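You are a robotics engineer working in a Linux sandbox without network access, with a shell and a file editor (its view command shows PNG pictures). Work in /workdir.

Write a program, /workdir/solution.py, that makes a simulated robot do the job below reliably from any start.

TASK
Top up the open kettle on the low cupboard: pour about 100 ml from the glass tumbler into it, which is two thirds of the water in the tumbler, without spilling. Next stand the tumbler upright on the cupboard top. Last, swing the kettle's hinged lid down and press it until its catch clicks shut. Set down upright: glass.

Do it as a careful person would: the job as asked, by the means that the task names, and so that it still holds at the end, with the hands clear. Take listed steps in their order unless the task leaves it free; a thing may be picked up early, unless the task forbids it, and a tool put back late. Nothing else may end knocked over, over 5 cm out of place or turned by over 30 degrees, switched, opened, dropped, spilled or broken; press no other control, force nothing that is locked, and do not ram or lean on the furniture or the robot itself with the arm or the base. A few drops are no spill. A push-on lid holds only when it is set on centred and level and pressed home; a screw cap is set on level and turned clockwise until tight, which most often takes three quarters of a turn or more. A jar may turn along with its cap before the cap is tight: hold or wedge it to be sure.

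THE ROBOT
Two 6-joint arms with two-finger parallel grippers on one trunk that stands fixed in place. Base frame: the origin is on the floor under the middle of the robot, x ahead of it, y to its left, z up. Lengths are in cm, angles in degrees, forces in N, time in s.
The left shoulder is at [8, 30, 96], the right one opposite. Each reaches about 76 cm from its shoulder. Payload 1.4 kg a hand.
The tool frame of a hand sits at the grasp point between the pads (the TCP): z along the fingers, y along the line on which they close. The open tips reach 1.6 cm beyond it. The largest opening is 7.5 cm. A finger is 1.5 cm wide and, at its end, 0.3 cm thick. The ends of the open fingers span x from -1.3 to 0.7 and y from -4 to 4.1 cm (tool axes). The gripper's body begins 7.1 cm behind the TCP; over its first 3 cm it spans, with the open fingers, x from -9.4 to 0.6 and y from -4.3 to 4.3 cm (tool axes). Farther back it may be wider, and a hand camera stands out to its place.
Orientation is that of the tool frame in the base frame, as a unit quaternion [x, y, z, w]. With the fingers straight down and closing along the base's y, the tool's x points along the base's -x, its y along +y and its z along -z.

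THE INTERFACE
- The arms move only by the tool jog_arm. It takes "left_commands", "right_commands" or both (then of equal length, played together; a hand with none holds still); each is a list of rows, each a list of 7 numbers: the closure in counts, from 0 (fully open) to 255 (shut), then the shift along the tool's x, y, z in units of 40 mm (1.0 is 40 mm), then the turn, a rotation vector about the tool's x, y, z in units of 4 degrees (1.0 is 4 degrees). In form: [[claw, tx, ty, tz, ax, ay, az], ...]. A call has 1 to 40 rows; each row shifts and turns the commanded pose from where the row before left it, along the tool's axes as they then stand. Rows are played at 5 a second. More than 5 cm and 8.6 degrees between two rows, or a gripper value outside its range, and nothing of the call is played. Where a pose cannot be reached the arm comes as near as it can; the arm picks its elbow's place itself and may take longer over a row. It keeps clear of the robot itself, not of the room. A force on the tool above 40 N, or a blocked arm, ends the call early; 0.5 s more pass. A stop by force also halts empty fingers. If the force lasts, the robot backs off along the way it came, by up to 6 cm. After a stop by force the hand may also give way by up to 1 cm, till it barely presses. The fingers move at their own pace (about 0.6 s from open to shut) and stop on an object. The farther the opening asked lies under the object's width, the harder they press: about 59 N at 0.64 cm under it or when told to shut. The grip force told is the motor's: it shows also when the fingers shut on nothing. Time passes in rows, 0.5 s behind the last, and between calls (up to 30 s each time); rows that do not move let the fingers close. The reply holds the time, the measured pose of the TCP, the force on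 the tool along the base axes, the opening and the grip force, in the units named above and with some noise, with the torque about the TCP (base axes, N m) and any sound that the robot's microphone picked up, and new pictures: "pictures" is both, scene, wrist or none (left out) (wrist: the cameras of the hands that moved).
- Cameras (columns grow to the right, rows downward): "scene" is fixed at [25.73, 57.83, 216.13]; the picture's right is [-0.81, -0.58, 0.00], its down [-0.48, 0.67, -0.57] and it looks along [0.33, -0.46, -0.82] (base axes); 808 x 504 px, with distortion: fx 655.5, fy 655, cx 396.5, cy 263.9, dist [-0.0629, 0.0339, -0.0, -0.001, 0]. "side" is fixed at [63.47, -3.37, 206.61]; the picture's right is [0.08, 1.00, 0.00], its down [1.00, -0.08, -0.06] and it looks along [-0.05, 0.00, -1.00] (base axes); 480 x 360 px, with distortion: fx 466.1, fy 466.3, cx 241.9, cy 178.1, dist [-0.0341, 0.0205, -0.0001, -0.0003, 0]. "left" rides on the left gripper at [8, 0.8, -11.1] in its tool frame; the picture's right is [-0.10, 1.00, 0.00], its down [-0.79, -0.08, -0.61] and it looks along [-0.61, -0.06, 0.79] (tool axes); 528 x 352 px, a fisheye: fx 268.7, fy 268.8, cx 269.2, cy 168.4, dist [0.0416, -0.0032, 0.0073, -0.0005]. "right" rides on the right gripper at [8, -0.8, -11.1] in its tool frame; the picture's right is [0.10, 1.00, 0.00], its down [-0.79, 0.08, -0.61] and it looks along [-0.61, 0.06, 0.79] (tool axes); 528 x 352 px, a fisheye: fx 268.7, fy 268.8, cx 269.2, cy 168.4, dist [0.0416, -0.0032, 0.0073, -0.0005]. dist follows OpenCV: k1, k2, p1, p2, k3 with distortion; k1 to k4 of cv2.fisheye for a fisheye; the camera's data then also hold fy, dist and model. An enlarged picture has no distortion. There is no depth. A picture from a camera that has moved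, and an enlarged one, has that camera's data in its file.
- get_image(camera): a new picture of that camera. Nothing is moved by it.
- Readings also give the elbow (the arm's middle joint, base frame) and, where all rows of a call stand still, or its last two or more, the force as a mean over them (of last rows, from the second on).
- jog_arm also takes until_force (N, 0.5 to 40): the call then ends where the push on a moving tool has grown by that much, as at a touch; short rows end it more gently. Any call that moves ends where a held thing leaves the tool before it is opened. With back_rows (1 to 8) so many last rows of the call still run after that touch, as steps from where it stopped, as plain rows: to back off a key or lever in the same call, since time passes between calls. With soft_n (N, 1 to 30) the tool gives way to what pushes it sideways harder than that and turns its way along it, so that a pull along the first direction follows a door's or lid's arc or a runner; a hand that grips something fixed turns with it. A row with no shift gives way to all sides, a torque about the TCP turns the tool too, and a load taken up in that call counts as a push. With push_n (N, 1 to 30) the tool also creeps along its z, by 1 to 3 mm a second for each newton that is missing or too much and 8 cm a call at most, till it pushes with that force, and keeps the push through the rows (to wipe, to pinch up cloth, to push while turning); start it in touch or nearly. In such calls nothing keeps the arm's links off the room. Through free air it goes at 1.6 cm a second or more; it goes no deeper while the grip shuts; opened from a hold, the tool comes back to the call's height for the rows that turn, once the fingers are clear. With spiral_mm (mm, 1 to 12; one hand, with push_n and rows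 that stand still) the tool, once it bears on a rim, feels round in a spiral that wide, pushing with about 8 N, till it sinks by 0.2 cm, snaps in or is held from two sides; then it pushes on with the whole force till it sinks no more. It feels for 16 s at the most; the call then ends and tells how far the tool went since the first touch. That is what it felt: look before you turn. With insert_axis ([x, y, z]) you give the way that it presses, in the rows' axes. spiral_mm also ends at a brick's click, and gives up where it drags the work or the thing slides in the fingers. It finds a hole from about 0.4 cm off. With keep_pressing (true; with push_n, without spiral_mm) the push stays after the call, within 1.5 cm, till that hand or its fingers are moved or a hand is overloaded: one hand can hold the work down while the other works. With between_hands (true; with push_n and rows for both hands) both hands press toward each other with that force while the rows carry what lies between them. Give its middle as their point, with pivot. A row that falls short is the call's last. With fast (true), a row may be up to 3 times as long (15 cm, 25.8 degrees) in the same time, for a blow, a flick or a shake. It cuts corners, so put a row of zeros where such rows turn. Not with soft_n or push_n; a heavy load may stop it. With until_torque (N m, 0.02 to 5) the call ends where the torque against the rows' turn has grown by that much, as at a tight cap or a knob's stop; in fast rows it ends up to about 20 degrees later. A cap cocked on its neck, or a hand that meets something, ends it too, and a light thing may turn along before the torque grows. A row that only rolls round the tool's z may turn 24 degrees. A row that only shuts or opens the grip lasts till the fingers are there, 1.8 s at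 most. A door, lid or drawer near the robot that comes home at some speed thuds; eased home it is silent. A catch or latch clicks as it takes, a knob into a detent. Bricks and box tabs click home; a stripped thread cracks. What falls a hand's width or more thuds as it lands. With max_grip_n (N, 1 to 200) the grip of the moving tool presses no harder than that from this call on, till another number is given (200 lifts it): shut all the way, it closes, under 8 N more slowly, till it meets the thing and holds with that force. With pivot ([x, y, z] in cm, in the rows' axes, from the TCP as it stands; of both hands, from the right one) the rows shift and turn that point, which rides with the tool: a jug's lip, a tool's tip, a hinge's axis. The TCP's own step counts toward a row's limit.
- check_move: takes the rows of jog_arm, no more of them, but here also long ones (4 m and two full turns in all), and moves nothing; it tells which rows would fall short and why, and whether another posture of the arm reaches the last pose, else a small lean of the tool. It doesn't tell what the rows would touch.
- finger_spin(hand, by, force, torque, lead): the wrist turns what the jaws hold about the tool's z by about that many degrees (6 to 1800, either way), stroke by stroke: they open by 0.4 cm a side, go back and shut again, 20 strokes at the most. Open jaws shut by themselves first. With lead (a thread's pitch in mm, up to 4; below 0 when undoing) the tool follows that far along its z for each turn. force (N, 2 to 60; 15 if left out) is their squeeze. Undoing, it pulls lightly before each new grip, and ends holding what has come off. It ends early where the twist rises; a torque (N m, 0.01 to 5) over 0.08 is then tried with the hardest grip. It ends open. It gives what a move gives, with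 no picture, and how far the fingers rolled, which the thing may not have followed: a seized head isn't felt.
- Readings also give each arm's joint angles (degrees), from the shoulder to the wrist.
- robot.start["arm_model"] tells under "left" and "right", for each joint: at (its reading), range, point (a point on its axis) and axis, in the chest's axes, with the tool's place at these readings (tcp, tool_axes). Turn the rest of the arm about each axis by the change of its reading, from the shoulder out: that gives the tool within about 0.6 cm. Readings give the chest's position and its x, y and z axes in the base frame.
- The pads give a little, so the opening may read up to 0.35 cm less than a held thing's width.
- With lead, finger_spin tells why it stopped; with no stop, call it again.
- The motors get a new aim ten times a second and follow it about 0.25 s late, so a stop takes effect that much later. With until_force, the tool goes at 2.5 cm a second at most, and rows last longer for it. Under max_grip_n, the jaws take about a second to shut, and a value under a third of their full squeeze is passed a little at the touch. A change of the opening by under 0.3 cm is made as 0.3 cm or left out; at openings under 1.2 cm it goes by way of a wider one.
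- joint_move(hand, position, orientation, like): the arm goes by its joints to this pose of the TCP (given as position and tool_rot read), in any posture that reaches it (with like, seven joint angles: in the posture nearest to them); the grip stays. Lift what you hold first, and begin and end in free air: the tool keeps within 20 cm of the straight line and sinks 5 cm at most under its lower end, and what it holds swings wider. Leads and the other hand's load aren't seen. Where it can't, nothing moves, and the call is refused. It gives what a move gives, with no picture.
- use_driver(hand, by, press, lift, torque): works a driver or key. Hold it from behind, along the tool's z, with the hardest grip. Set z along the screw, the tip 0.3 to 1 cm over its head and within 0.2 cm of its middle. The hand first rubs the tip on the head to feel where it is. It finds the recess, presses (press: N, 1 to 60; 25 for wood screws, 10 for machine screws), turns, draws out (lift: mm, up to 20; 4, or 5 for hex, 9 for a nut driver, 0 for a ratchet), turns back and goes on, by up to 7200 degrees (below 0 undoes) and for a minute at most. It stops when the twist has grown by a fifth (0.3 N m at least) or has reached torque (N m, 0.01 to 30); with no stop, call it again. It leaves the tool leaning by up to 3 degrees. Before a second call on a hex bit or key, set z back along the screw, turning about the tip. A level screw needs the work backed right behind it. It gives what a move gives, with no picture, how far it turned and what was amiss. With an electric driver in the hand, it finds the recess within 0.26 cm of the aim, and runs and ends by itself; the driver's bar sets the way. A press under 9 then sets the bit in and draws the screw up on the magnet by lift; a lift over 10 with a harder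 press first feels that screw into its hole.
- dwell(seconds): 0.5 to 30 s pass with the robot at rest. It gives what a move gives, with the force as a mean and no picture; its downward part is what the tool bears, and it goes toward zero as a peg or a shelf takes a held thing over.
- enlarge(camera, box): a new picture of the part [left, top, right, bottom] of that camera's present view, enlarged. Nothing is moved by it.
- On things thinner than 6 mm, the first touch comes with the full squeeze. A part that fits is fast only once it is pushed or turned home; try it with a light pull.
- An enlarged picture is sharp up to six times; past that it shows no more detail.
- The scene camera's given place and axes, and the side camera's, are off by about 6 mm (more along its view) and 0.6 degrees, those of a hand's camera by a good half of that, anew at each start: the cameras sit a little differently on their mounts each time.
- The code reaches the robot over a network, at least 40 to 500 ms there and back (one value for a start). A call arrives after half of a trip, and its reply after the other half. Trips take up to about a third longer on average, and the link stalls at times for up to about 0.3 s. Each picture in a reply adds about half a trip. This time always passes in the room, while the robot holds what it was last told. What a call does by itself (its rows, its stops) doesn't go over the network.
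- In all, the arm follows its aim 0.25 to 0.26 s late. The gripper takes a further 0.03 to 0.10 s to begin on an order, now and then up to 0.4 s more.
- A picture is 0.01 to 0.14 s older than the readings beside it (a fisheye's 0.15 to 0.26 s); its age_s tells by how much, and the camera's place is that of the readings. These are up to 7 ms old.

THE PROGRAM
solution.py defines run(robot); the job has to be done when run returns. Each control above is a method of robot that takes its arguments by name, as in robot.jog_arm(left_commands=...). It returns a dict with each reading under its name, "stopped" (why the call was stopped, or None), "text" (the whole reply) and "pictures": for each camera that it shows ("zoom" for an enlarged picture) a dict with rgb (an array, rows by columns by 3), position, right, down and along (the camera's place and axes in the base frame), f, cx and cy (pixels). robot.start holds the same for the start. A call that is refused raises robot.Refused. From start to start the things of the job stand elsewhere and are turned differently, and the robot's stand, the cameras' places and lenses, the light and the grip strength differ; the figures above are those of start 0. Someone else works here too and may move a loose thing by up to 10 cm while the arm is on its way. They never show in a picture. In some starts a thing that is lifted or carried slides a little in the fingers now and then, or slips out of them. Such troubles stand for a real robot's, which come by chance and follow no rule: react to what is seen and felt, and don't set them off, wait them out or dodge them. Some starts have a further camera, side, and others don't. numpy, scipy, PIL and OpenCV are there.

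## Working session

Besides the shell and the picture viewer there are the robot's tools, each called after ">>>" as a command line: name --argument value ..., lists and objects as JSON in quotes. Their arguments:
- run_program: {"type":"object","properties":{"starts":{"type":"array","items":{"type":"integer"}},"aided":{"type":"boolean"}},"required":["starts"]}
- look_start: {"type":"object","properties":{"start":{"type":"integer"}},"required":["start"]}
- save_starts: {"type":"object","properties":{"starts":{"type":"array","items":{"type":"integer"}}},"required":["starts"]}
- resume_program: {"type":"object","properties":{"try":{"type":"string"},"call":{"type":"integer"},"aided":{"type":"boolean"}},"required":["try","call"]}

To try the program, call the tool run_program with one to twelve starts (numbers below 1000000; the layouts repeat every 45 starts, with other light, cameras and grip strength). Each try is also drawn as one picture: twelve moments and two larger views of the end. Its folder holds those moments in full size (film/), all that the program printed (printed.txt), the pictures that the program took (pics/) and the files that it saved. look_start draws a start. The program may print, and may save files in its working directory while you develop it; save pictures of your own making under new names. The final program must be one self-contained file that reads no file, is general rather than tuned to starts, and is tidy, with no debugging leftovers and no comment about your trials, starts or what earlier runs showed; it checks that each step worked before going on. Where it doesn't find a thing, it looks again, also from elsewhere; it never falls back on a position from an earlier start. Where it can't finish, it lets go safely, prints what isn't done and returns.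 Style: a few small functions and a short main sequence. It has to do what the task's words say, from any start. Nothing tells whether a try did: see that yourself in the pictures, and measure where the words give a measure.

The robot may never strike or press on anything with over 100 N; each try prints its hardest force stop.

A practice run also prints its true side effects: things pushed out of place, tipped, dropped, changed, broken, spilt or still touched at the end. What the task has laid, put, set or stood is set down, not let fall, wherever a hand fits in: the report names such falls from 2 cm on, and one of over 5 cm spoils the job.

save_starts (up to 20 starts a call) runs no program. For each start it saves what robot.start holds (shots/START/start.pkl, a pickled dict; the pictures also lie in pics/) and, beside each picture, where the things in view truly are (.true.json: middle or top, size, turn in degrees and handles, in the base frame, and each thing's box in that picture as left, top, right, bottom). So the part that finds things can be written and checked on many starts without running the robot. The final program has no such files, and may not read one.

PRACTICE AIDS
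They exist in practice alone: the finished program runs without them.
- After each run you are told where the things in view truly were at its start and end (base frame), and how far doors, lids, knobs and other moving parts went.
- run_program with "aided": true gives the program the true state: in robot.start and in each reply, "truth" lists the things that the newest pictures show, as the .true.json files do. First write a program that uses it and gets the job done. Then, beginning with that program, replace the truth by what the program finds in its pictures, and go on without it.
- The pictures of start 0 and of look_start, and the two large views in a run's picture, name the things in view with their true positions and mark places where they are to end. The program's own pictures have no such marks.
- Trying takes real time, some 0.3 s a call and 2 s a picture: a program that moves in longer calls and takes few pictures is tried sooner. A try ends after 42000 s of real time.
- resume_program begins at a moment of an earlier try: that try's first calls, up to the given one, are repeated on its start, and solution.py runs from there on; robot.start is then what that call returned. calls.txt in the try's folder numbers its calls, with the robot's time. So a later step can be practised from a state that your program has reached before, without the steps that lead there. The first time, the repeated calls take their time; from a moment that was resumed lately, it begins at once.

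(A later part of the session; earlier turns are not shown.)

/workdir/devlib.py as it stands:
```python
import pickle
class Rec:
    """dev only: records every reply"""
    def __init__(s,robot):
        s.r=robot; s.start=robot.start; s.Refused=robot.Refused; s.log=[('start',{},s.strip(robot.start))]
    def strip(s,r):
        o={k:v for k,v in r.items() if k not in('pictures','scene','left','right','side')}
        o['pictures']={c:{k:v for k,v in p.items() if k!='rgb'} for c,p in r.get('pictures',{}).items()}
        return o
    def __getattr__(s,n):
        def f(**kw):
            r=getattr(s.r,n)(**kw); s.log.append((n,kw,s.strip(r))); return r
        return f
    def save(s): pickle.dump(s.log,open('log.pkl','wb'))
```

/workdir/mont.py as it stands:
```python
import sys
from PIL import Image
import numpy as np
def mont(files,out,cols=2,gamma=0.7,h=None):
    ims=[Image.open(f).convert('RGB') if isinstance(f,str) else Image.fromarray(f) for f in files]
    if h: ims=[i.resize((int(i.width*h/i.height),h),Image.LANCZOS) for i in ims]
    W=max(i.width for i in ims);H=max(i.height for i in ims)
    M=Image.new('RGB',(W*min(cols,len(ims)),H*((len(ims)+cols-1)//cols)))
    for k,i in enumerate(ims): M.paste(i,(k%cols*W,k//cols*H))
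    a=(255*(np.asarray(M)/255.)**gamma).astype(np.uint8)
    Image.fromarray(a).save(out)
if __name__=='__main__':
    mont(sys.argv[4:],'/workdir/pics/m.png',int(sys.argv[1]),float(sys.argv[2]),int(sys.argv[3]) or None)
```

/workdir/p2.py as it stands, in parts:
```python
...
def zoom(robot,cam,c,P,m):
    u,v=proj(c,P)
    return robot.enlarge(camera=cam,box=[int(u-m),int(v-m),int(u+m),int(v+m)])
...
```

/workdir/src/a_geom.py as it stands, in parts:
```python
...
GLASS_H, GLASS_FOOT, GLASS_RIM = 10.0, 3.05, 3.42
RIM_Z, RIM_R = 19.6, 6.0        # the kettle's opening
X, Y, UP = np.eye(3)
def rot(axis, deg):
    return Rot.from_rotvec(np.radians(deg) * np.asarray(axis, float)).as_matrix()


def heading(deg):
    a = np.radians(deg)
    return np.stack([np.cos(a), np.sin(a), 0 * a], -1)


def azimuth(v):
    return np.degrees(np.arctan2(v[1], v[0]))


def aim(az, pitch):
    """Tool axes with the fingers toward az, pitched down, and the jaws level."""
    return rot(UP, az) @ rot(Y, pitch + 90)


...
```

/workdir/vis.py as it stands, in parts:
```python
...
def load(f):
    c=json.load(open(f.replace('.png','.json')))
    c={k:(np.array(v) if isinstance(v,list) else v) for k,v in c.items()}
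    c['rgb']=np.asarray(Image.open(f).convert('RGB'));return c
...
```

```bash
cd /workdir; cat > src/c_arm.py <<'E'


# ---------------------------------------------------------------- moving
class Arm:
    """One arm, moved to absolute tool poses."""

    def __init__(self, robot, side):
        self.robot, self.side, self.claw, self.reply = robot, side, 0, robot.start
        self.shoulder = np.array(robot.start["chest position"]) + [6, 30 if side == "left" else -30, 0]
        self.goal = self.pose()

    def read(self, name):
        return self.reply[f"{self.side}_{name}"]

    def pose(self):
        return np.array(self.read("position")), Rot.from_quat(self.read("tool_rot")).as_matrix()

    def play(self, poses, **options):
        """Steps the commanded pose through the poses; says whether all were played."""
        for first in range(0, len(poses), 40):
            rows = []
            for p, R in poses[first:first + 40]:
                p0, R0 = self.goal
                turn = Rot.from_matrix(R0.T @ R).as_rotvec(degrees=True)
                rows.append([self.claw, *map(float, R0.T @ (p - p0) / 4), *map(float, turn / 4)])
                self.goal = p, R
            self.reply = self.robot.jog_arm(**{self.side + "_commands": rows}, **options)
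            if self.reply["stopped"]:
                self.goal = self.pose()
                return False
        return True

    def line(self, p, R, speed, spin):
        """Poses, five a second, that ease from the commanded pose to p, R."""
        p0, R0 = self.goal
        turn = Rot.from_matrix(R @ R0.T).as_rotvec(degrees=True)
        n = 2 + int(5 * max(np.linalg.norm(p - p0) / speed, np.linalg.norm(turn) / spin))
        return [(p0 + s * (p - p0), rot(turn, s) @ R0) for s in (1 - np.cos(np.pi * np.arange(1, n + 1) / n)) / 2]

    def move(self, p, R, speed=12, spin=25, **options):
        return self.play(self.line(np.asarray(p, float), R, speed, spin), **options)

    def settle(self, p, R, within=.15, tries=4):
        """Corrects for the arm's sag and friction until it reads p, R."""
        for _ in range(tries):
            now_p, now_R = self.pose()
            turn = Rot.from_matrix(R @ now_R.T).as_rotvec(degrees=True)
            if np.linalg.norm(p - now_p) < within and np.linalg.norm(turn) < 4 * within:
                break
            self.move(self.goal[0] + .8 * (p - now_p), rot(turn, .8) @ self.goal[1])

    def grip(self, claw, **options):
        self.claw = claw
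        self.play([self.goal] * 5, **options)
        return self.read("grip_width")
E
cat > exp1.py <<'E'

def say(a,tag):
    p,R=a.pose();r=a.reply
    t=[(t['centre'],t['tilt']) for t in r.get('truth',[]) if t['name']=='brush glass']
    print(tag,a.side,'t',r['time'],'p',p,'lag',np.round(p-a.goal[0],1),np.round(Rot.from_matrix(R@a.goal[1].T).as_rotvec(degrees=True),1),'F',a.read('contact_force'),'w',a.read('grip_width'),a.read('gripper_force'),r['stopped'],t,[l for l in r['text'].split('\n') if 'sound' in l or 'heard' in l])
def snap(a,tag,box=(110,20,430,340),scene=False):
    a.play([a.goal]*2,pictures='both' if scene else 'wrist'); say(a,tag)
    if box: a.robot.enlarge(camera=a.side,box=list(box))
def szoom(robot,P,m=60):
    c=robot.start['pictures']['scene'];d=np.array(P)-c['position']; z=d@c['along']
    u,v=c['cx']+c['f']*(d@c['right'])/z, c['cy']+c['f']*(d@c['down'])/z
    robot.enlarge(camera='scene',box=[int(u-m),int(v-m),int(u+m),int(v+m)])
def run(robot):
    robot=Rec(robot)
    try: main(robot)
    finally: robot.save()
def main(robot):
    th={t['name']:t for t in robot.start['truth']}
    G=np.array(th['brush glass']['centre'])-5*UP
    yaw=th['kettle']['yaw'];K=np.array(th['kettle']['centre'])-3.1*heading(yaw)-9.8*UP
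    C=np.array(th['low cupboard top']['top']);edge=C[0]-19.5
    L,Rr=Arm(robot,'left'),Arm(robot,'right')
    az=azimuth(G-L.shoulder);R=aim(az,30)
    L.move([35,28,98],aim(az,55))
    L.move(G+[0,0,10]-14*heading(az),R); snap(L,'far')
    p=G+[0,0,5.5]-6*heading(az);L.move(p,R);L.settle(p,R);snap(L,'near')
    p=G+[0,0,5.5]+.4*heading(az);L.move(p,R,4);L.settle(p,R);snap(L,'at')
    L.grip(255);snap(L,'shut')
    L.move(L.goal[0]+2.5*UP,R,4);snap(L,'lifted')
    S=np.array([edge+5.5,max(K[1]+19,C[1]+14),80]);az=azimuth(S-L.shoulder);R=aim(az,30)
    L.move(S+8*UP+.4*heading(az),R,5);snap(L,'over',None)
    for z in (6.3,5.8,5.3,4.8):
        L.move(S+z*UP+.4*heading(az),R,2);snap(L,'down',None)
    L.grip(0);snap(L,'open',None)
    L.move(L.goal[0]-9*heading(az)+2*UP,R,5);snap(L,'back',None)
    S=np.array([t for t in L.reply['truth'] if t['name']=='brush glass'][0]['centre'])-5*UP
    L.move([35,35,98],aim(10,40))
    az=12;R=aim(az,0)
    Rr.move([36,-25,100],aim(10,50))
    Rr.move(S+[0,0,12]-16*heading(az),aim(az,20));snap(Rr,'far')
    p=S+[0,0,3.5]-7*heading(az);Rr.move(p,R);Rr.settle(p,R);snap(Rr,'near')
    p=S+[0,0,3.5]+.4*heading(az);Rr.move(p,R,4);Rr.settle(p,R);snap(Rr,'at',scene=True)
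    Rr.grip(255);snap(Rr,'shut',None)
    home=Rr.goal
    Rr.move(home[0]+22*UP,R,7);snap(Rr,'lifted')
    phi,A=70,80
    Rg=lambda t: rot(UP,A)@rot(Y,t)@rot(UP,-phi)
    lip=Rg(68)@(GLASS_RIM*heading(phi)+6.5*UP)
    p=K+(RIM_Z+4.5)*UP-2.5*heading(A)-lip
    Rr.move([K[0]-21,Rr.goal[0][1],p[2]],R,7)
    Rr.move(p-12*heading(A-phi),Rg(0)@aim(0,0),7);snap(Rr,'pre')
    Rr.move(p,Rg(0)@aim(0,0),6);Rr.settle(p,Rg(0)@aim(0,0));snap(Rr,'pour0')
    for t in (40,50,55,60,65,70,73):
        Rr.move(Rr.goal[0],Rg(t)@aim(0,0),spin=15 if t==40 else 4);Rr.play([Rr.goal]*5);snap(Rr,'tilt%d'%t)
        if t in(60,73): szoom(robot,K+22*UP)
    Rr.move(Rr.goal[0],Rg(0)@aim(0,0),spin=15);snap(Rr,'upright')
    Rr.move(p-12*heading(A-phi),Rg(0)@aim(0,0),7)
    Rr.move([K[0]-21,home[0][1],p[2]],R,7)
    Rr.move(home[0]+22*UP,R,7)
    Rr.move(home[0]+2*UP,R,7);snap(Rr,'over',None)
    for z in (.5,0,-.5):
        Rr.move(home[0]+z*UP,R,2);snap(Rr,'down',None)
    Rr.grip(0)
    Rr.move(Rr.goal[0]-9*heading(az),R,4);snap(Rr,'back')
    Rr.move(S+[0,0,7]-10*heading(az),aim(az,30));snap(Rr,'level')
E
cat src/a_geom.py src/c_arm.py devlib.py exp1.py > solution.py
```

```text
(no output)
```

>>> run_program --starts '[0]' --aided true

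```text
start 0: the program ran to its end; ended at 193 s after 115 calls; force stops 0; side effects: spilled 29 ml or g; something was spilt; picture: runs/007_start0/film.png
truly, at the start (base frame, cm): brush glass middle [65.9, 5.9, 85.0], turned 34.0 degrees; kettle middle [67.0, -11.9, 89.8], turned 90.0 degrees; low cupboard top top [74.8, -10.0, 80.0], turned -90.0 degrees; kettle lid middle [66.9, -9.7, 105.6], turned to 81.9 degrees (shut 0.0, open 82.0); kettle base middle [78.0, -35.2, 81.1], turned -90.0 degrees; kettle switch middle [76.7, -9.5, 82.2], turned to -0.0 degrees (shut 0.0, open 14.0)
truly, at the end (base frame, cm): brush glass middle [61.0, 4.5, 85.0], turned 37.0 degrees; kettle middle [67.0, -11.9, 89.8], turned 91.0 degrees; low cupboard top top [74.8, -10.0, 80.0], turned -90.0 degrees; kettle lid middle [67.0, -9.7, 105.6], turned to 81.9 degrees (shut 0.0, open 82.0); kettle switch middle [76.7, -9.4, 82.2], turned to 0.0 degrees (shut 0.0, open 14.0); egg bowl middle [83.5, -2.0, 83.4], turned 0.0 degrees; egg middle [84.0, 0.4, 82.8], turned -165.0 degrees; egg middle [83.8, -3.8, 82.8], turned -126.0 degrees; left low cupboard door middle [53.7, 9.9, 44.1], turned to 0.0 degrees (shut 0.0, open 108.0); soap pump middle [88.8, 19.0, 102.5], slid to -0.0 (shut 0.0, open 1.3)
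truly, parts that move: kettle lid turns from 0 (shut) to 82 (open) degrees: 81.9 at the start, 81.9 to 81.9 on the way, 81.9 at the end; kettle switch turns from 0 (shut) to 14 (open) degrees: -0 at the start, -0 to -0 on the way, 0 at the end; soap pump slides from 0 (shut) to 13 (open) mm: -0 at the start, -0 to -0 on the way, -0 at the end; left low cupboard door turns from 0 (shut) to 108 (open) degrees: 0 at the start, 0 to 0 on the way, 0 at the end
  3.95 98.3 ] lag [-0.7 -0.3 -6.6] [-5.8  7.6  0.3] F [-0.6, -0.2, -6.9] w 6.57 57.9 None [([60.6, 4.1, 99.4], 7)] []
pre right t 93.6 p [ 52.38 -26.79 100.65] lag [-1.1 -0.  -4.2] [-0.5  7.8 -0.1] F [-4.8, 0.5, -4.3] w 6.57 58.7 None [([52.0, -26.7, 102.2], 5)] []
pour0 right t 103.3 p [ 65.61 -24.55 104.89] lag [ 0.1 -0.2 -6. ] [-0.7  9.6 -0.4] F [4.3, 0.2, -4.6] w 6.55 57.8 None [([65.1, -24.7, 106.3], 1)] []
tilt40 right t 110.8 p [ 64.53 -24.56 106.69] lag [-0.9 -0.2 -4.2] [-0.2  7.3  0.3] F [-6.0, -1.3, -6.4] w 6.5 54.2 None [([64.3, -23.9, 107.8], 38)] []
tilt50 right t 117.9 p [ 64.49 -24.51 106.86] lag [-1.  -0.2 -4.1] [-0.   7.1  0.2] F [-5.7, -1.9, -6.2] w 6.5 54.3 None [([64.3, -23.7, 107.7], 47)] []
tilt55 right t 123.8 p [ 64.54 -24.56 106.89] lag [-0.9 -0.2 -4. ] [-0.   6.9  0.3] F [-6.3, -2.0, -6.4] w 6.48 53.9 None [([64.3, -23.7, 107.7], 52)] []
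tilt60 right t 129.7 p [ 64.61 -24.51 107.12] lag [-0.9 -0.2 -3.8] [-0.   6.9  0.3] F [-5.3, -2.0, -5.6] w 6.48 54.0 None [([64.4, -23.6, 107.8], 57)] []
tilt65 right t 136.3 p [ 64.73 -24.5  107.41] lag [-0.7 -0.1 -3.5] [-0.1  6.3  0.1] F [-5.3, -1.0, -5.5] w 6.48 53.8 None [([64.5, -23.5, 108.0], 62)] []
tilt70 right t 142.2 p [ 64.74 -24.43 107.6 ] lag [-0.7 -0.1 -3.3] [0.  5.8 0.3] F [-4.0, -0.8, -4.8] w 6.48 53.6 None [([64.6, -23.4, 108.1], 67)] []
tilt73 right t 147.5 p [ 64.83 -24.46 107.76] lag [-0.6 -0.1 -3.2] [-0.1  5.6  0.2] F [-2.5, -0.3, -3.4] w 6.48 53.7 None [([64.7, -23.4, 108.2], 70)] []
upright right t 155.7 p [ 65.32 -24.31 106.43] lag [-0.2  0.  -4.5] [-0.9  7.4 -0.2] F [4.2, 0.6, -1.9] w 6.48 53.9 None [([64.9, -24.2, 108.0], 7)] []
over right t 173.4 p [60.95  4.1  83.63] lag [-0.6 -0.2 -1.2] [-2.3  2.5 -0.1] F [-5.1, -1.4, 0.9] w 6.43 50.5 None [([60.7, 4.1, 85.1], 2)] []
down right t 176.4 p [61.28  4.3  83.52] lag [-0.3  0.   0.2] [-1.2  0.5 -0.1] F [-4.9, -3.5, 3.5] w 6.43 50.0 None [([61.0, 4.3, 85.1], 2)] []
down right t 179.2 p [61.39  4.33 83.5 ] lag [-0.2  0.1  0.6] [-0.6 -0.3 -0.2] F [-6.8, -2.1, 3.6] w 6.43 50.0 None [([61.1, 4.3, 85.1], 3)] []
down right t 181.8 p [61.5   4.39 83.49] lag [-0.   0.1  1.1] [-0.1 -1.  -0.2] F [-5.2, -2.5, 3.9] w 6.41 49.4 None [([61.2, 4.3, 85.1], 3)] []
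back right t 188.5 p [52.8   2.19 81.46] lag [ 0.1 -0.2 -0.9] [-1.1  0.7  0. ] F [1.1, 0.5, -3.7] w 7.5 0.0 None [([61.0, 4.5, 85.0], 0)] []
level right t 192.6 p [50.94  1.98 86.03] lag [-0.3 -0.2 -1. ] [-1.2  0.3  0.1] F [0.4, 0.7, -2.1] w 7.5 0.1 None [([61.0, 4.5, 85.0], 0)] []
```

```bash
cd /workdir; head -19 runs/007_start0/printed.txt | cut -c1-190; cd runs/007_start0/pics; ls *zoom.png | tr '\n' ' '; python3 - <<'E'
import sys; sys.path.insert(0,'/workdir')
from vis import *
fs=sorted(glob.glob('*zoom.png'))
ims=[np.asarray(Image.open(f).convert('RGB')) for f in fs]
hand=[i[::-1,::-1] for i in ims if i.shape[0]==i.shape[1]]
print(len(hand))
mont(hand[:10]+[hand[11]]+[hand[-1]],'/workdir/pics/m.png',4,0.7,400)
sc=[i[:,150:657] for i in ims if i.shape[0]!=i.shape[1]]
mont([np.rot90(h,1) for h in hand[12:19]]+[hand[19]]+sc,'/workdir/pics/m2.png',4,0.7,400)
E
```

```text
far left t 7.1 p [52.65 11.42 89.91] lag [-0.3  0.3 -0.1] [ 0.4  0.6 -0.2] F [-3.2, 1.7, 0.6] w 7.5 0.1 None [([65.9, 5.9, 85.0], 0)] []
near left t 12.9 p [60.38  8.15 85.5 ] lag [-0.1  0.1  0.3] [ 0.4 -0.1 -0. ] F [-2.6, 1.4, 1.5] w 7.5 0.0 None [([65.9, 5.9, 85.0], 0)] []
at left t 18.4 p [66.26  5.86 85.61] lag [0.  0.2 0.5] [ 0.2 -0.6  0.2] F [-4.5, 1.6, 0.8] w 7.5 0.0 None [([66.0, 5.9, 85.0], 0)] []
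shut left t 22.2 p [66.35  5.87 85.66] lag [0.1 0.2 0.6] [-0.  -0.6  0.2] F [-6.0, 2.2, 0.3] w 6.64 58.5 None [([65.9, 5.8, 85.1], 2)] []
lifted left t 25.7 p [66.17  5.94 85.81] lag [-0.1  0.3 -1.8] [0.4 1.  0.3] F [1.1, -0.1, -4.1] w 6.64 59.1 None [([65.8, 5.8, 85.1], 2)] []
over left t 29.8 p [60.88  4.6  85.93] lag [-0.3  0.8 -2.1] [1.3 2.5 0.8] F [6.0, -1.2, -3.7] w 6.64 59.1 None [([60.5, 4.5, 85.2], 4)] []
down left t 33.1 p [60.92  4.54 85.77] lag [-0.2  0.7 -0.5] [1.  1.5 0.7] F [1.5, 0.5, 1.8] w 6.64 58.9 None [([60.5, 4.5, 85.1], 3)] []
down left t 35.8 p [60.95  4.51 85.73] lag [-0.2  0.7 -0.1] [0.8 1.2 0.7] F [-1.0, 0.5, 1.4] w 6.64 59.0 None [([60.6, 4.4, 85.1], 3)] []
down left t 38.5 p [61.14  4.38 85.72] lag [-0.   0.6  0.4] [0.4 0.6 0.6] F [-1.7, 0.4, 2.0] w 6.64 59.0 None [([60.8, 4.3, 85.1], 2)] []
down left t 41.2 p [61.28  4.28 85.66] lag [0.1 0.5 0.9] [0.  0.2 0.7] F [-1.9, 2.1, 4.0] w 6.64 58.6 None [([60.9, 4.2, 85.1], 2)] []
open left t 44.3 p [61.3   4.25 85.33] lag [0.1 0.4 0.5] [0.2 0.3 0.7] F [-0.6, 1.0, 2.1] w 7.5 0.0 None [([61.0, 4.3, 85.0], 0)] []
back left t 48.6 p [53.05  7.91 86.12] lag [ 0.   0.2 -0.7] [0.3 0.8 0.4] F [3.4, -0.8, -1.5] w 7.5 0.1 None [([61.0, 4.3, 85.0], 0)] []
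far right t 60.1 p [45.24  0.77 92.09] lag [-0.1 -0.2  0.1] [-0.   0.5 -0.1] F [-1.6, -1.7, 2.0] w 7.5 0.1 None [([61.0, 4.3, 85.0], 0)] []
near right t 65.2 p [54.17  2.85 83.53] lag [-0.1  0.   0.3] [0.2 0.1 0.1] F [-2.2, -1.4, 2.5] w 7.5 0.0 None [([61.0, 4.3, 85.0], 0)] []
at right t 73.5 p [61.4   4.4  83.47] lag [-0.1  0.1  0.6] [ 0.4 -0.5  0.1] F [-3.1, -1.9, 1.3] w 7.5 0.0 None [([61.0, 4.3, 85.0], 0)] []
shut right t 77.3 p [61.41  4.41 83.47] lag [-0.1  0.1  0.6] [ 0.3 -0.6  0.2] F [-2.4, -1.2, 2.5] w 6.57 59.0 None [([61.0, 4.3, 85.0], 0)] []
lifted right t 82.8 p [60.86  3.95 98.3 ] lag [-0.7 -0.3 -6.6] [-5.8  7.6  0.3] F [-0.6, -0.2, -6.9] w 6.57 57.9 None [([60.6, 4.1, 99.4], 7)] []
pre right t 93.6 p [ 52.38 -26.79 100.65] lag [-1.1 -0.  -4.2] [-0.5  7.8 -0.1] F [-4.8, 0.5, -4.3] w 6.57 58.7 None [([52.0, -26.7, 102.2], 5)] []
pour0 right t 103.3 p [ 65.61 -24.55 104.89] lag [ 0.1 -0.2 -6. ] [-0.7  9.6 -0.4] F [4.3, 0.2, -4.6] w 6.55 57.8 None [([65.1, -24.7, 106.3], 1)] []
005_zoom.png 011_zoom.png 016_zoom.png 019_zoom.png 023_zoom.png 048_zoom.png 053_zoom.png 060_zoom.png 066_zoom.png 072_zoom.png 080_zoom.png 085_zoom.png 090_zoom.png 095_zoom.png 100_zoom.png 101_zoom.png 105_zoom.png 110_zoom.png 115_zoom.png 116_zoom.png 120_zoom.png 138_zoom.png 141_zoom.png 21
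```

View /workdir/pics/m.png

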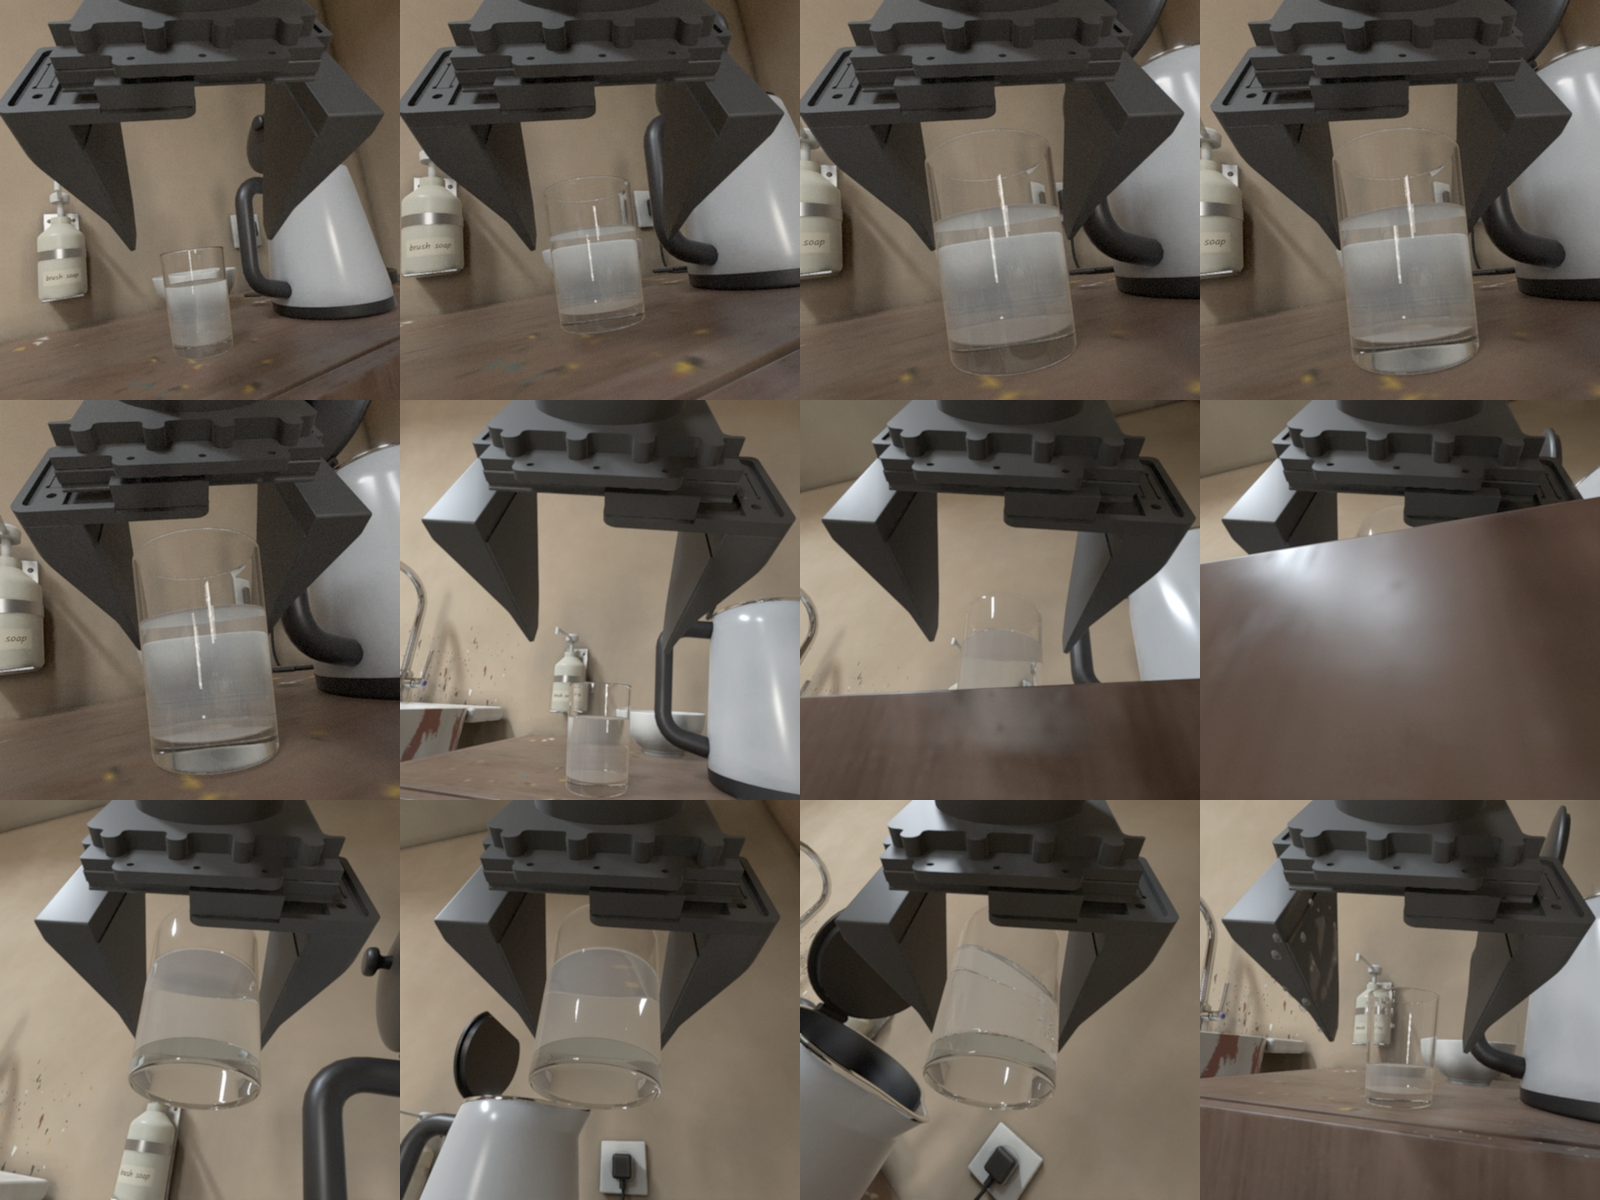

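View /workdir/pics/m2.png

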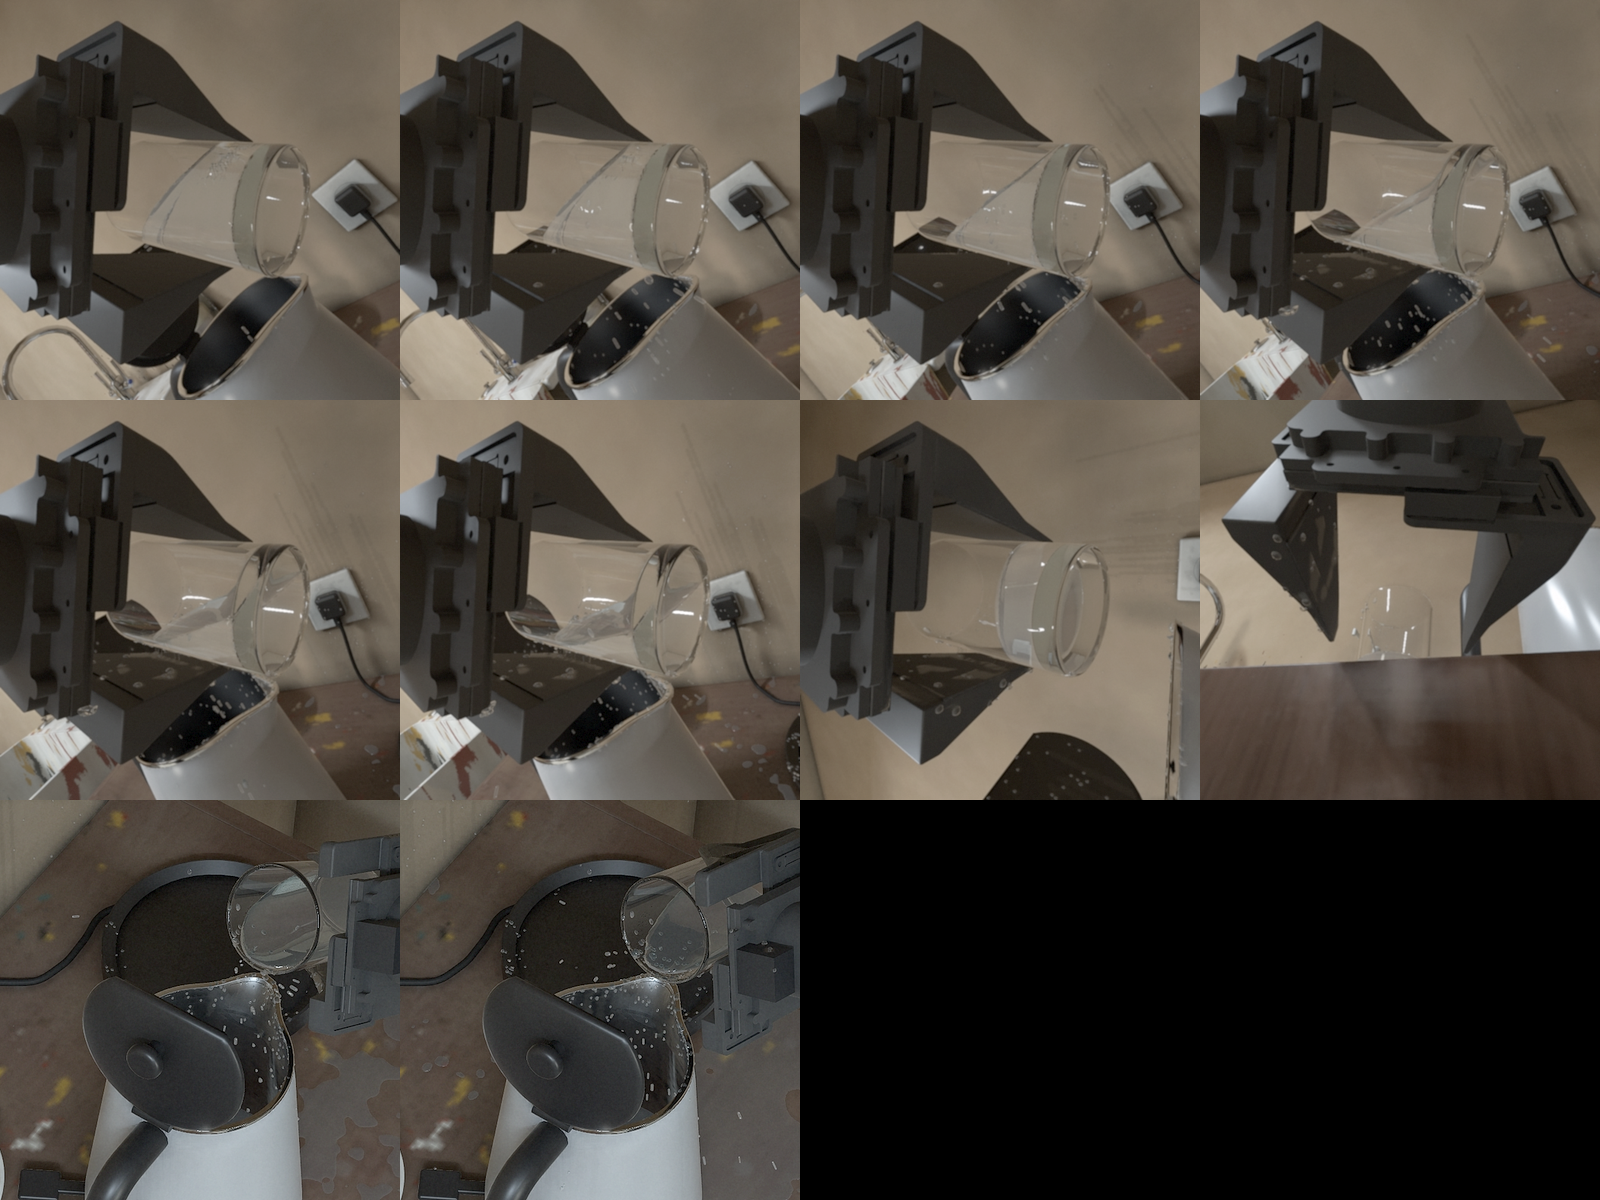

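```bash
cd /workdir/runs/007_start0/pics; python3 - <<'E'
import sys; sys.path.insert(0,'/workdir')
from vis import *
a=[np.asarray(Image.open(f).convert('RGB')) for f in ('101_zoom.png','116_zoom.png')]
b=[np.asarray(Image.open(f).convert('RGB').rotate(180+t,Image.BICUBIC).crop((64,64,464,464)).resize((808,808),Image.LANCZOS))[150:657] for f,t in (('095_zoom.png',55),('110_zoom.png',62))]
mont(a+b,'/workdir/pics/m.png',2,0.65)
E
```

```text
(no output)
```

View /workdir/pics/m.png

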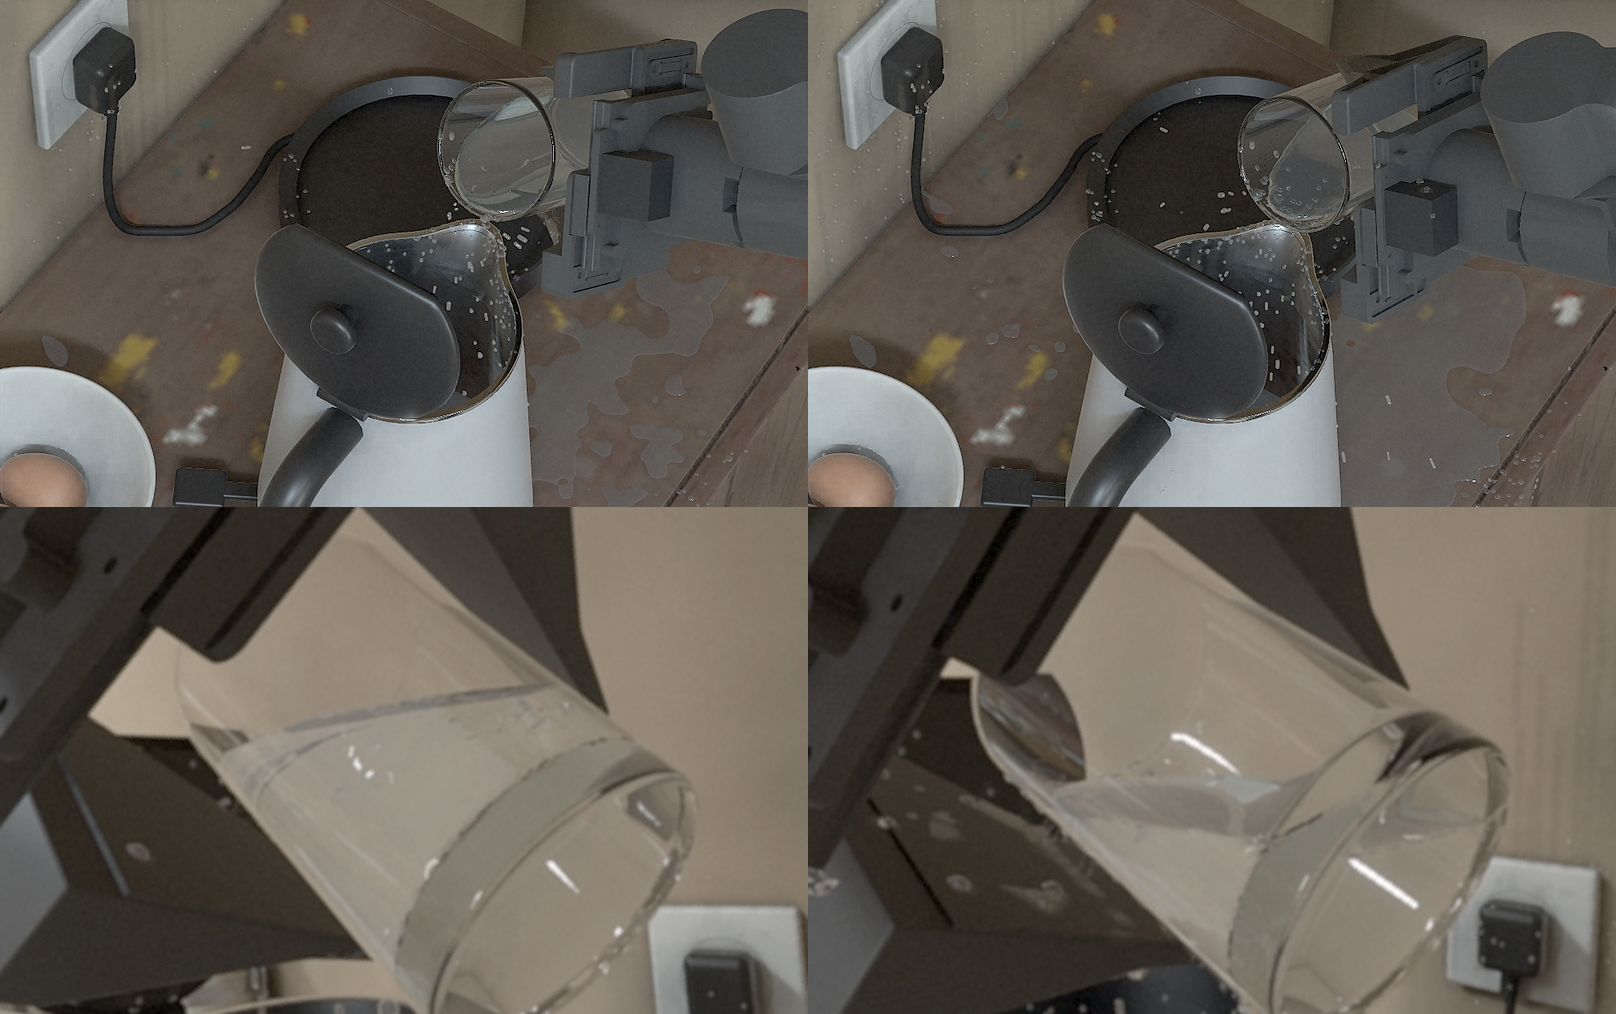

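```bash
cd /workdir
cat > cmdpose.py <<'E'
import pickle,sys,numpy as np
from scipy.spatial.transform import Rotation as Rot
def cmd(run,n,h):
    log=pickle.load(open(f'/workdir/runs/{run}/log.pkl','rb'))
    p=np.array(log[0][2][h+'_position']);R=Rot.from_quat(log[0][2][h+'_tool_rot']).as_matrix()
    for name,kw,r in log[1:n+1]:
        for row in kw.get(h+'_commands',[]):
            p=p+R@np.array(row[1:4])*4;R=R@Rot.from_rotvec(np.array(row[4:])*4,degrees=True).as_matrix()
    return p,Rot.from_matrix(R).as_quat()
if __name__=='__main__': print([np.round(x,5).tolist() for x in cmd(sys.argv[1],int(sys.argv[2]),sys.argv[3])])
E
awk '$2>88 && $2<100' runs/007_start0/calls.txt; python3 cmdpose.py 007_start0 58 right
```

```text
55 92.4 s jog_arm
56 93.6 s jog_arm
57 94.0 s enlarge
58 97.2 s jog_arm
59 98.6 s jog_arm
60 99.8 s jog_arm
[[65.29688, -24.65885, 104.83603], [-0.06163, 0.70442, 0.06163, 0.70442]]
```

```bash
cd /workdir; cat > src/c_arm.py <<'E'


# ---------------------------------------------------------------- moving
class Arm:
    """One arm, moved to absolute tool poses. Its command leads the aim by as much as it sags."""

    def __init__(self, robot, side):
        self.robot, self.side, self.claw, self.reply = robot, side, 0, robot.start
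        self.shoulder = np.array(robot.start["chest position"]) + [6, 30 if side == "left" else -30, 0]
        self.goal = self.command = self.pose()
        self.lead = np.zeros(6)

    def read(self, name):
        return self.reply[f"{self.side}_{name}"]

    def pose(self):
        return np.array(self.read("position")), Rot.from_quat(self.read("tool_rot")).as_matrix()

    def play(self, poses, **options):
        """Steps the command through the poses, five a second; says whether all were played."""
        for first in range(0, len(poses), 40):
            rows = []
            for p, R in poses[first:first + 40]:
                p0, R0 = self.command
                turn = Rot.from_matrix(R0.T @ R).as_rotvec(degrees=True)
                rows.append([self.claw, *map(float, R0.T @ (p - p0) / 4), *map(float, turn / 4)])
                self.command = p, R
            self.reply = self.robot.jog_arm(**{self.side + "_commands": rows}, **options)
            if self.reply["stopped"]:
                self.goal = self.command = self.pose()
                return False
        return True

    def led(self, p, R):
        return p + self.lead[:3], rot(self.lead[3:], 1) @ R

    def move(self, p, R, speed=12, spin=25, **options):
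        """Eases along a straight line to p, R."""
        self.goal = np.array(p, float), R
        (p0, R0), (p1, R1) = self.command, self.led(*self.goal)
        turn = Rot.from_matrix(R1 @ R0.T).as_rotvec(degrees=True)
        n = 2 + int(5 * max(np.linalg.norm(p1 - p0) / speed, np.linalg.norm(turn) / spin))
        ease = (1 - np.cos(np.pi * np.arange(1, n + 1) / n)) / 2
        return self.play([(p0 + s * (p1 - p0), rot(turn, s) @ R0) for s in ease], **options)

    def miss(self):
        p, R = self.pose()
        return np.r_[self.goal[0] - p, Rot.from_matrix(self.goal[1] @ R.T).as_rotvec(degrees=True)]

    def settle(self, within=.15, tries=5):
        """Corrects for sag and friction until the arm reads its goal."""
        for _ in range(tries):
            miss = self.miss()
            if np.linalg.norm(miss[:3]) < within and np.linalg.norm(miss[3:]) < 4 * within:
                break
            self.lead += .8 * miss
            self.move(*self.goal, speed=4, spin=8)

    def hold(self, rows, **options):
        return self.play([self.command] * rows, **options)

    def grip(self, claw, **options):
        self.claw = claw
        self.hold(5, **options)
        return self.read("grip_width")
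E
cat > exp0.py <<'E'

def say(a,tag):
    p,R=a.pose();r=a.reply
    t=[(t['centre'],t['tilt']) for t in r.get('truth',[]) if t['name']=='brush glass']
    print(tag,a.side[0],'t',r['time'],'p',p,'miss',np.round(a.miss(),1),'lead',np.round(a.lead,1),'Fz',a.read('contact_force')[2],'w',a.read('grip_width'),r['stopped'] or '',t,[l for l in r['text'].split('\n') if 'sound' in l or 'heard' in l] or '')
def snap(a,tag,box=(110,20,430,340),scene=False):
    a.hold(2,pictures='both' if scene else 'wrist'); say(a,tag)
    if box: a.robot.enlarge(camera=a.side,box=list(box))
def szoom(robot,c,P,m=60,cam='scene'):
    d=np.array(P)-c['position']; z=d@c['along']
    u,v=c['cx']+c['f']*(d@c['right'])/z, c['cy']+c['f']*(d@c['down'])/z
    robot.enlarge(camera=cam,box=[int(u-m),int(v-m),int(u+m),int(v+m)])
def run(robot):
    robot=Rec(robot)
    try: main(robot)
    finally: robot.save()
E
cat > exp2.py <<'E'
def main(robot):
    K=np.array([67,-15,80.])
    a=Arm(robot,'right');a.claw=255
    a.command=np.array(CMD[0]),Rot.from_quat(CMD[1]).as_matrix()
    a.goal=a.command;a.lead=a.miss();a.goal=a.pose()
    c=dict(position=np.array([25.73,57.83,216.13]),right=np.array([-0.813,-0.5822,0.]),down=np.array([-0.4778,0.6672,-0.5715]),along=np.array([0.3328,-0.4646,-0.8206]),f=655.5,cx=396.5,cy=263.9)
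    Rg=lambda t: rot(UP,A)@rot(Y,t)@rot(UP,-phi)
    tool=lambda t: Rg(t)@aim(0,0)
    lip=Rg(68)@(GLASS_RIM*heading(phi)+6.5*UP-.4*X)
    p=K+(RIM_Z+H)*UP-D*heading(A)-lip+[.3,0,0]
    a.move(p-12*heading(A-phi),tool(0),7);a.settle(.4);say(a,'pre')
    a.move(p,tool(0),6);a.settle(.4)
    a.move(p,tool(42),spin=15);a.settle(.3);snap(a,'ready',None)
    n=int(abs(END-42)/RATE*5)+1
    a.goal=p,tool(END)
    a.play([a.led(p,tool(t)) for t in np.linspace(42,END,n+1)[1:]],pictures='wrist');say(a,'end')
    szoom(robot,c,K+22*UP,45)
    a.hold(HOLD);snap(a,'held')
    a.move(p,tool(0),spin=25);snap(a,'upright')
    szoom(robot,c,K+12*UP,90)
E
cat > mk2.sh <<'E'
(cat src/a_geom.py src/c_arm.py devlib.py exp0.py exp2.py; echo "CMD=$(python3 cmdpose.py 007_start0 56 right)"; echo "$1") > solution.py
E
sh mk2.sh "phi,A,H,D,END,RATE,HOLD=70,80,4,2.0,72,20,2"
```

```text
(no output)
```

>>> resume_program --try "007_start0" --call 56 --aided true

```text
start 0: the program ran to its end; ended at 124 s after 20 calls; force stops 0; side effects: brush glass is still touched; picture: runs/008_start0/film.png
truly, at the start (base frame, cm): brush glass middle [65.9, 5.9, 85.0], turned 34.0 degrees; kettle middle [67.0, -11.9, 89.8], turned 90.0 degrees; low cupboard top top [74.8, -10.0, 80.0], turned -90.0 degrees; kettle lid middle [66.9, -9.7, 105.6], turned to 81.9 degrees (shut 0.0, open 82.0); kettle base middle [78.0, -35.2, 81.1], turned -90.0 degrees; kettle switch middle [76.7, -9.5, 82.2], turned to -0.0 degrees (shut 0.0, open 14.0)
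truly, at the end (base frame, cm): brush glass middle [66.0, -23.8, 107.0], turned 29.0 degrees; kettle middle [67.0, -11.9, 89.8], turned 90.0 degrees; low cupboard top top [74.8, -10.0, 80.0], turned -90.0 degrees; kettle lid middle [66.9, -9.7, 105.6], turned to 81.9 degrees (shut 0.0, open 82.0); kettle base plug middle [93.8, -23.0, 95.0], turned -90.0 degrees; kettle switch middle [76.7, -9.5, 82.2], turned to 0.0 degrees (shut 0.0, open 14.0); kettle base middle [78.0, -35.2, 81.1], turned -90.0 degrees; kettle base cord middle [90.4, -26.1, 83.1]; egg middle [83.8, -3.8, 82.8], turned -126.0 degrees; egg bowl middle [83.5, -2.0, 83.4], turned 0.0 degrees; egg middle [84.0, 0.4, 82.8], turned -165.0 degrees
truly, parts that move: kettle lid turns from 0 (shut) to 82 (open) degrees: 81.9 at the start, 81.9 to 81.9 on the way, 81.9 at the end; kettle switch turns from 0 (shut) to 14 (open) degrees: -0 at the start, -0 to -0 on the way, 0 at the end; soap pump slides from 0 (shut) to 13 (open) mm: -0 at the start, -0 to -0 on the way, -0 at the end; left low cupboard door turns from 0 (shut) to 108 (open) degrees: 0 at the start, 0 to 0 on the way, 0 at the end
pre r t 98.9 p [ 54.45 -26.27 104.34] miss [-0.2  0.  -0.1 -0.1  0.1  0.2] lead [ 0.3  0.1  4.9  0.2 -9.  -0.2] Fz -4.3 w 6.57  [([53.8, -26.4, 105.9], 3)] 
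ready r t 111.8 p [ 66.   -24.22 104.38] miss [ 0.1  0.  -0.2  0.1  0.1  0.1] lead [ 0.8  0.2  4.6  0.6 -7.9 -0.1] Fz -4.4 w 6.48  [([65.7, -23.5, 105.5], 37)] 
end r t 114.3 p [ 66.16 -24.12 104.89] miss [-0.1 -0.1 -0.7 -0.3  1.1 -0.2] lead [ 0.8  0.2  4.6  0.6 -7.9 -0.1] Fz -3.3 w 6.48  [([65.9, -23.1, 105.4], 66)] 
held r t 117.2 p [ 66.17 -24.11 104.93] miss [-0.1 -0.1 -0.7 -0.3  1.2 -0.3] lead [ 0.8  0.2  4.6  0.6 -7.9 -0.1] Fz -4.7 w 6.48  [([65.9, -23.1, 105.4], 66)] 
upright r t 123.0 p [ 66.65 -23.88 105.38] miss [-0.6 -0.3 -1.2 -0.   1.2  0. ] lead [ 0.8  0.2  4.6  0.6 -7.9 -0.1] Fz -1.6 w 6.48  [([66.0, -23.8, 107.0], 6)]
```

```bash
cd /workdir; cat > show2.py <<'E'
import sys
from vis import *
d=sorted(glob.glob('/workdir/runs/*'))[-1]+'/pics/'
fs=[f for f in sorted(glob.glob(d+'*.png')) if not f.split('/')[-1].startswith('000')]
print([f.split('/')[-1] for f in fs])
o=lambda f:Image.open(f).convert('RGB')
h=[f for f in fs if f.endswith('right.png')];z=[f for f in fs if 'zoom' in f]
ims=[np.asarray(o(h[1]).rotate(245,Image.BICUBIC).crop((130,60,370,300)).resize((507,507),Image.LANCZOS)),np.asarray(o(z[0]))[:,150:657],np.asarray(o(z[1]).rotate(245,Image.BICUBIC))[10:517,10:517],np.asarray(o(z[-1]))[:,150:657]]
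mont(ims,'/workdir/pics/m.png',4,0.65,440)
E
python3 show2.py
```

```text
['073_right.png', '086_right.png', '088_right.png', '089_zoom.png', '091_right.png', '092_zoom.png', '095_right.png', '096_zoom.png', '097_zoom.png']
```

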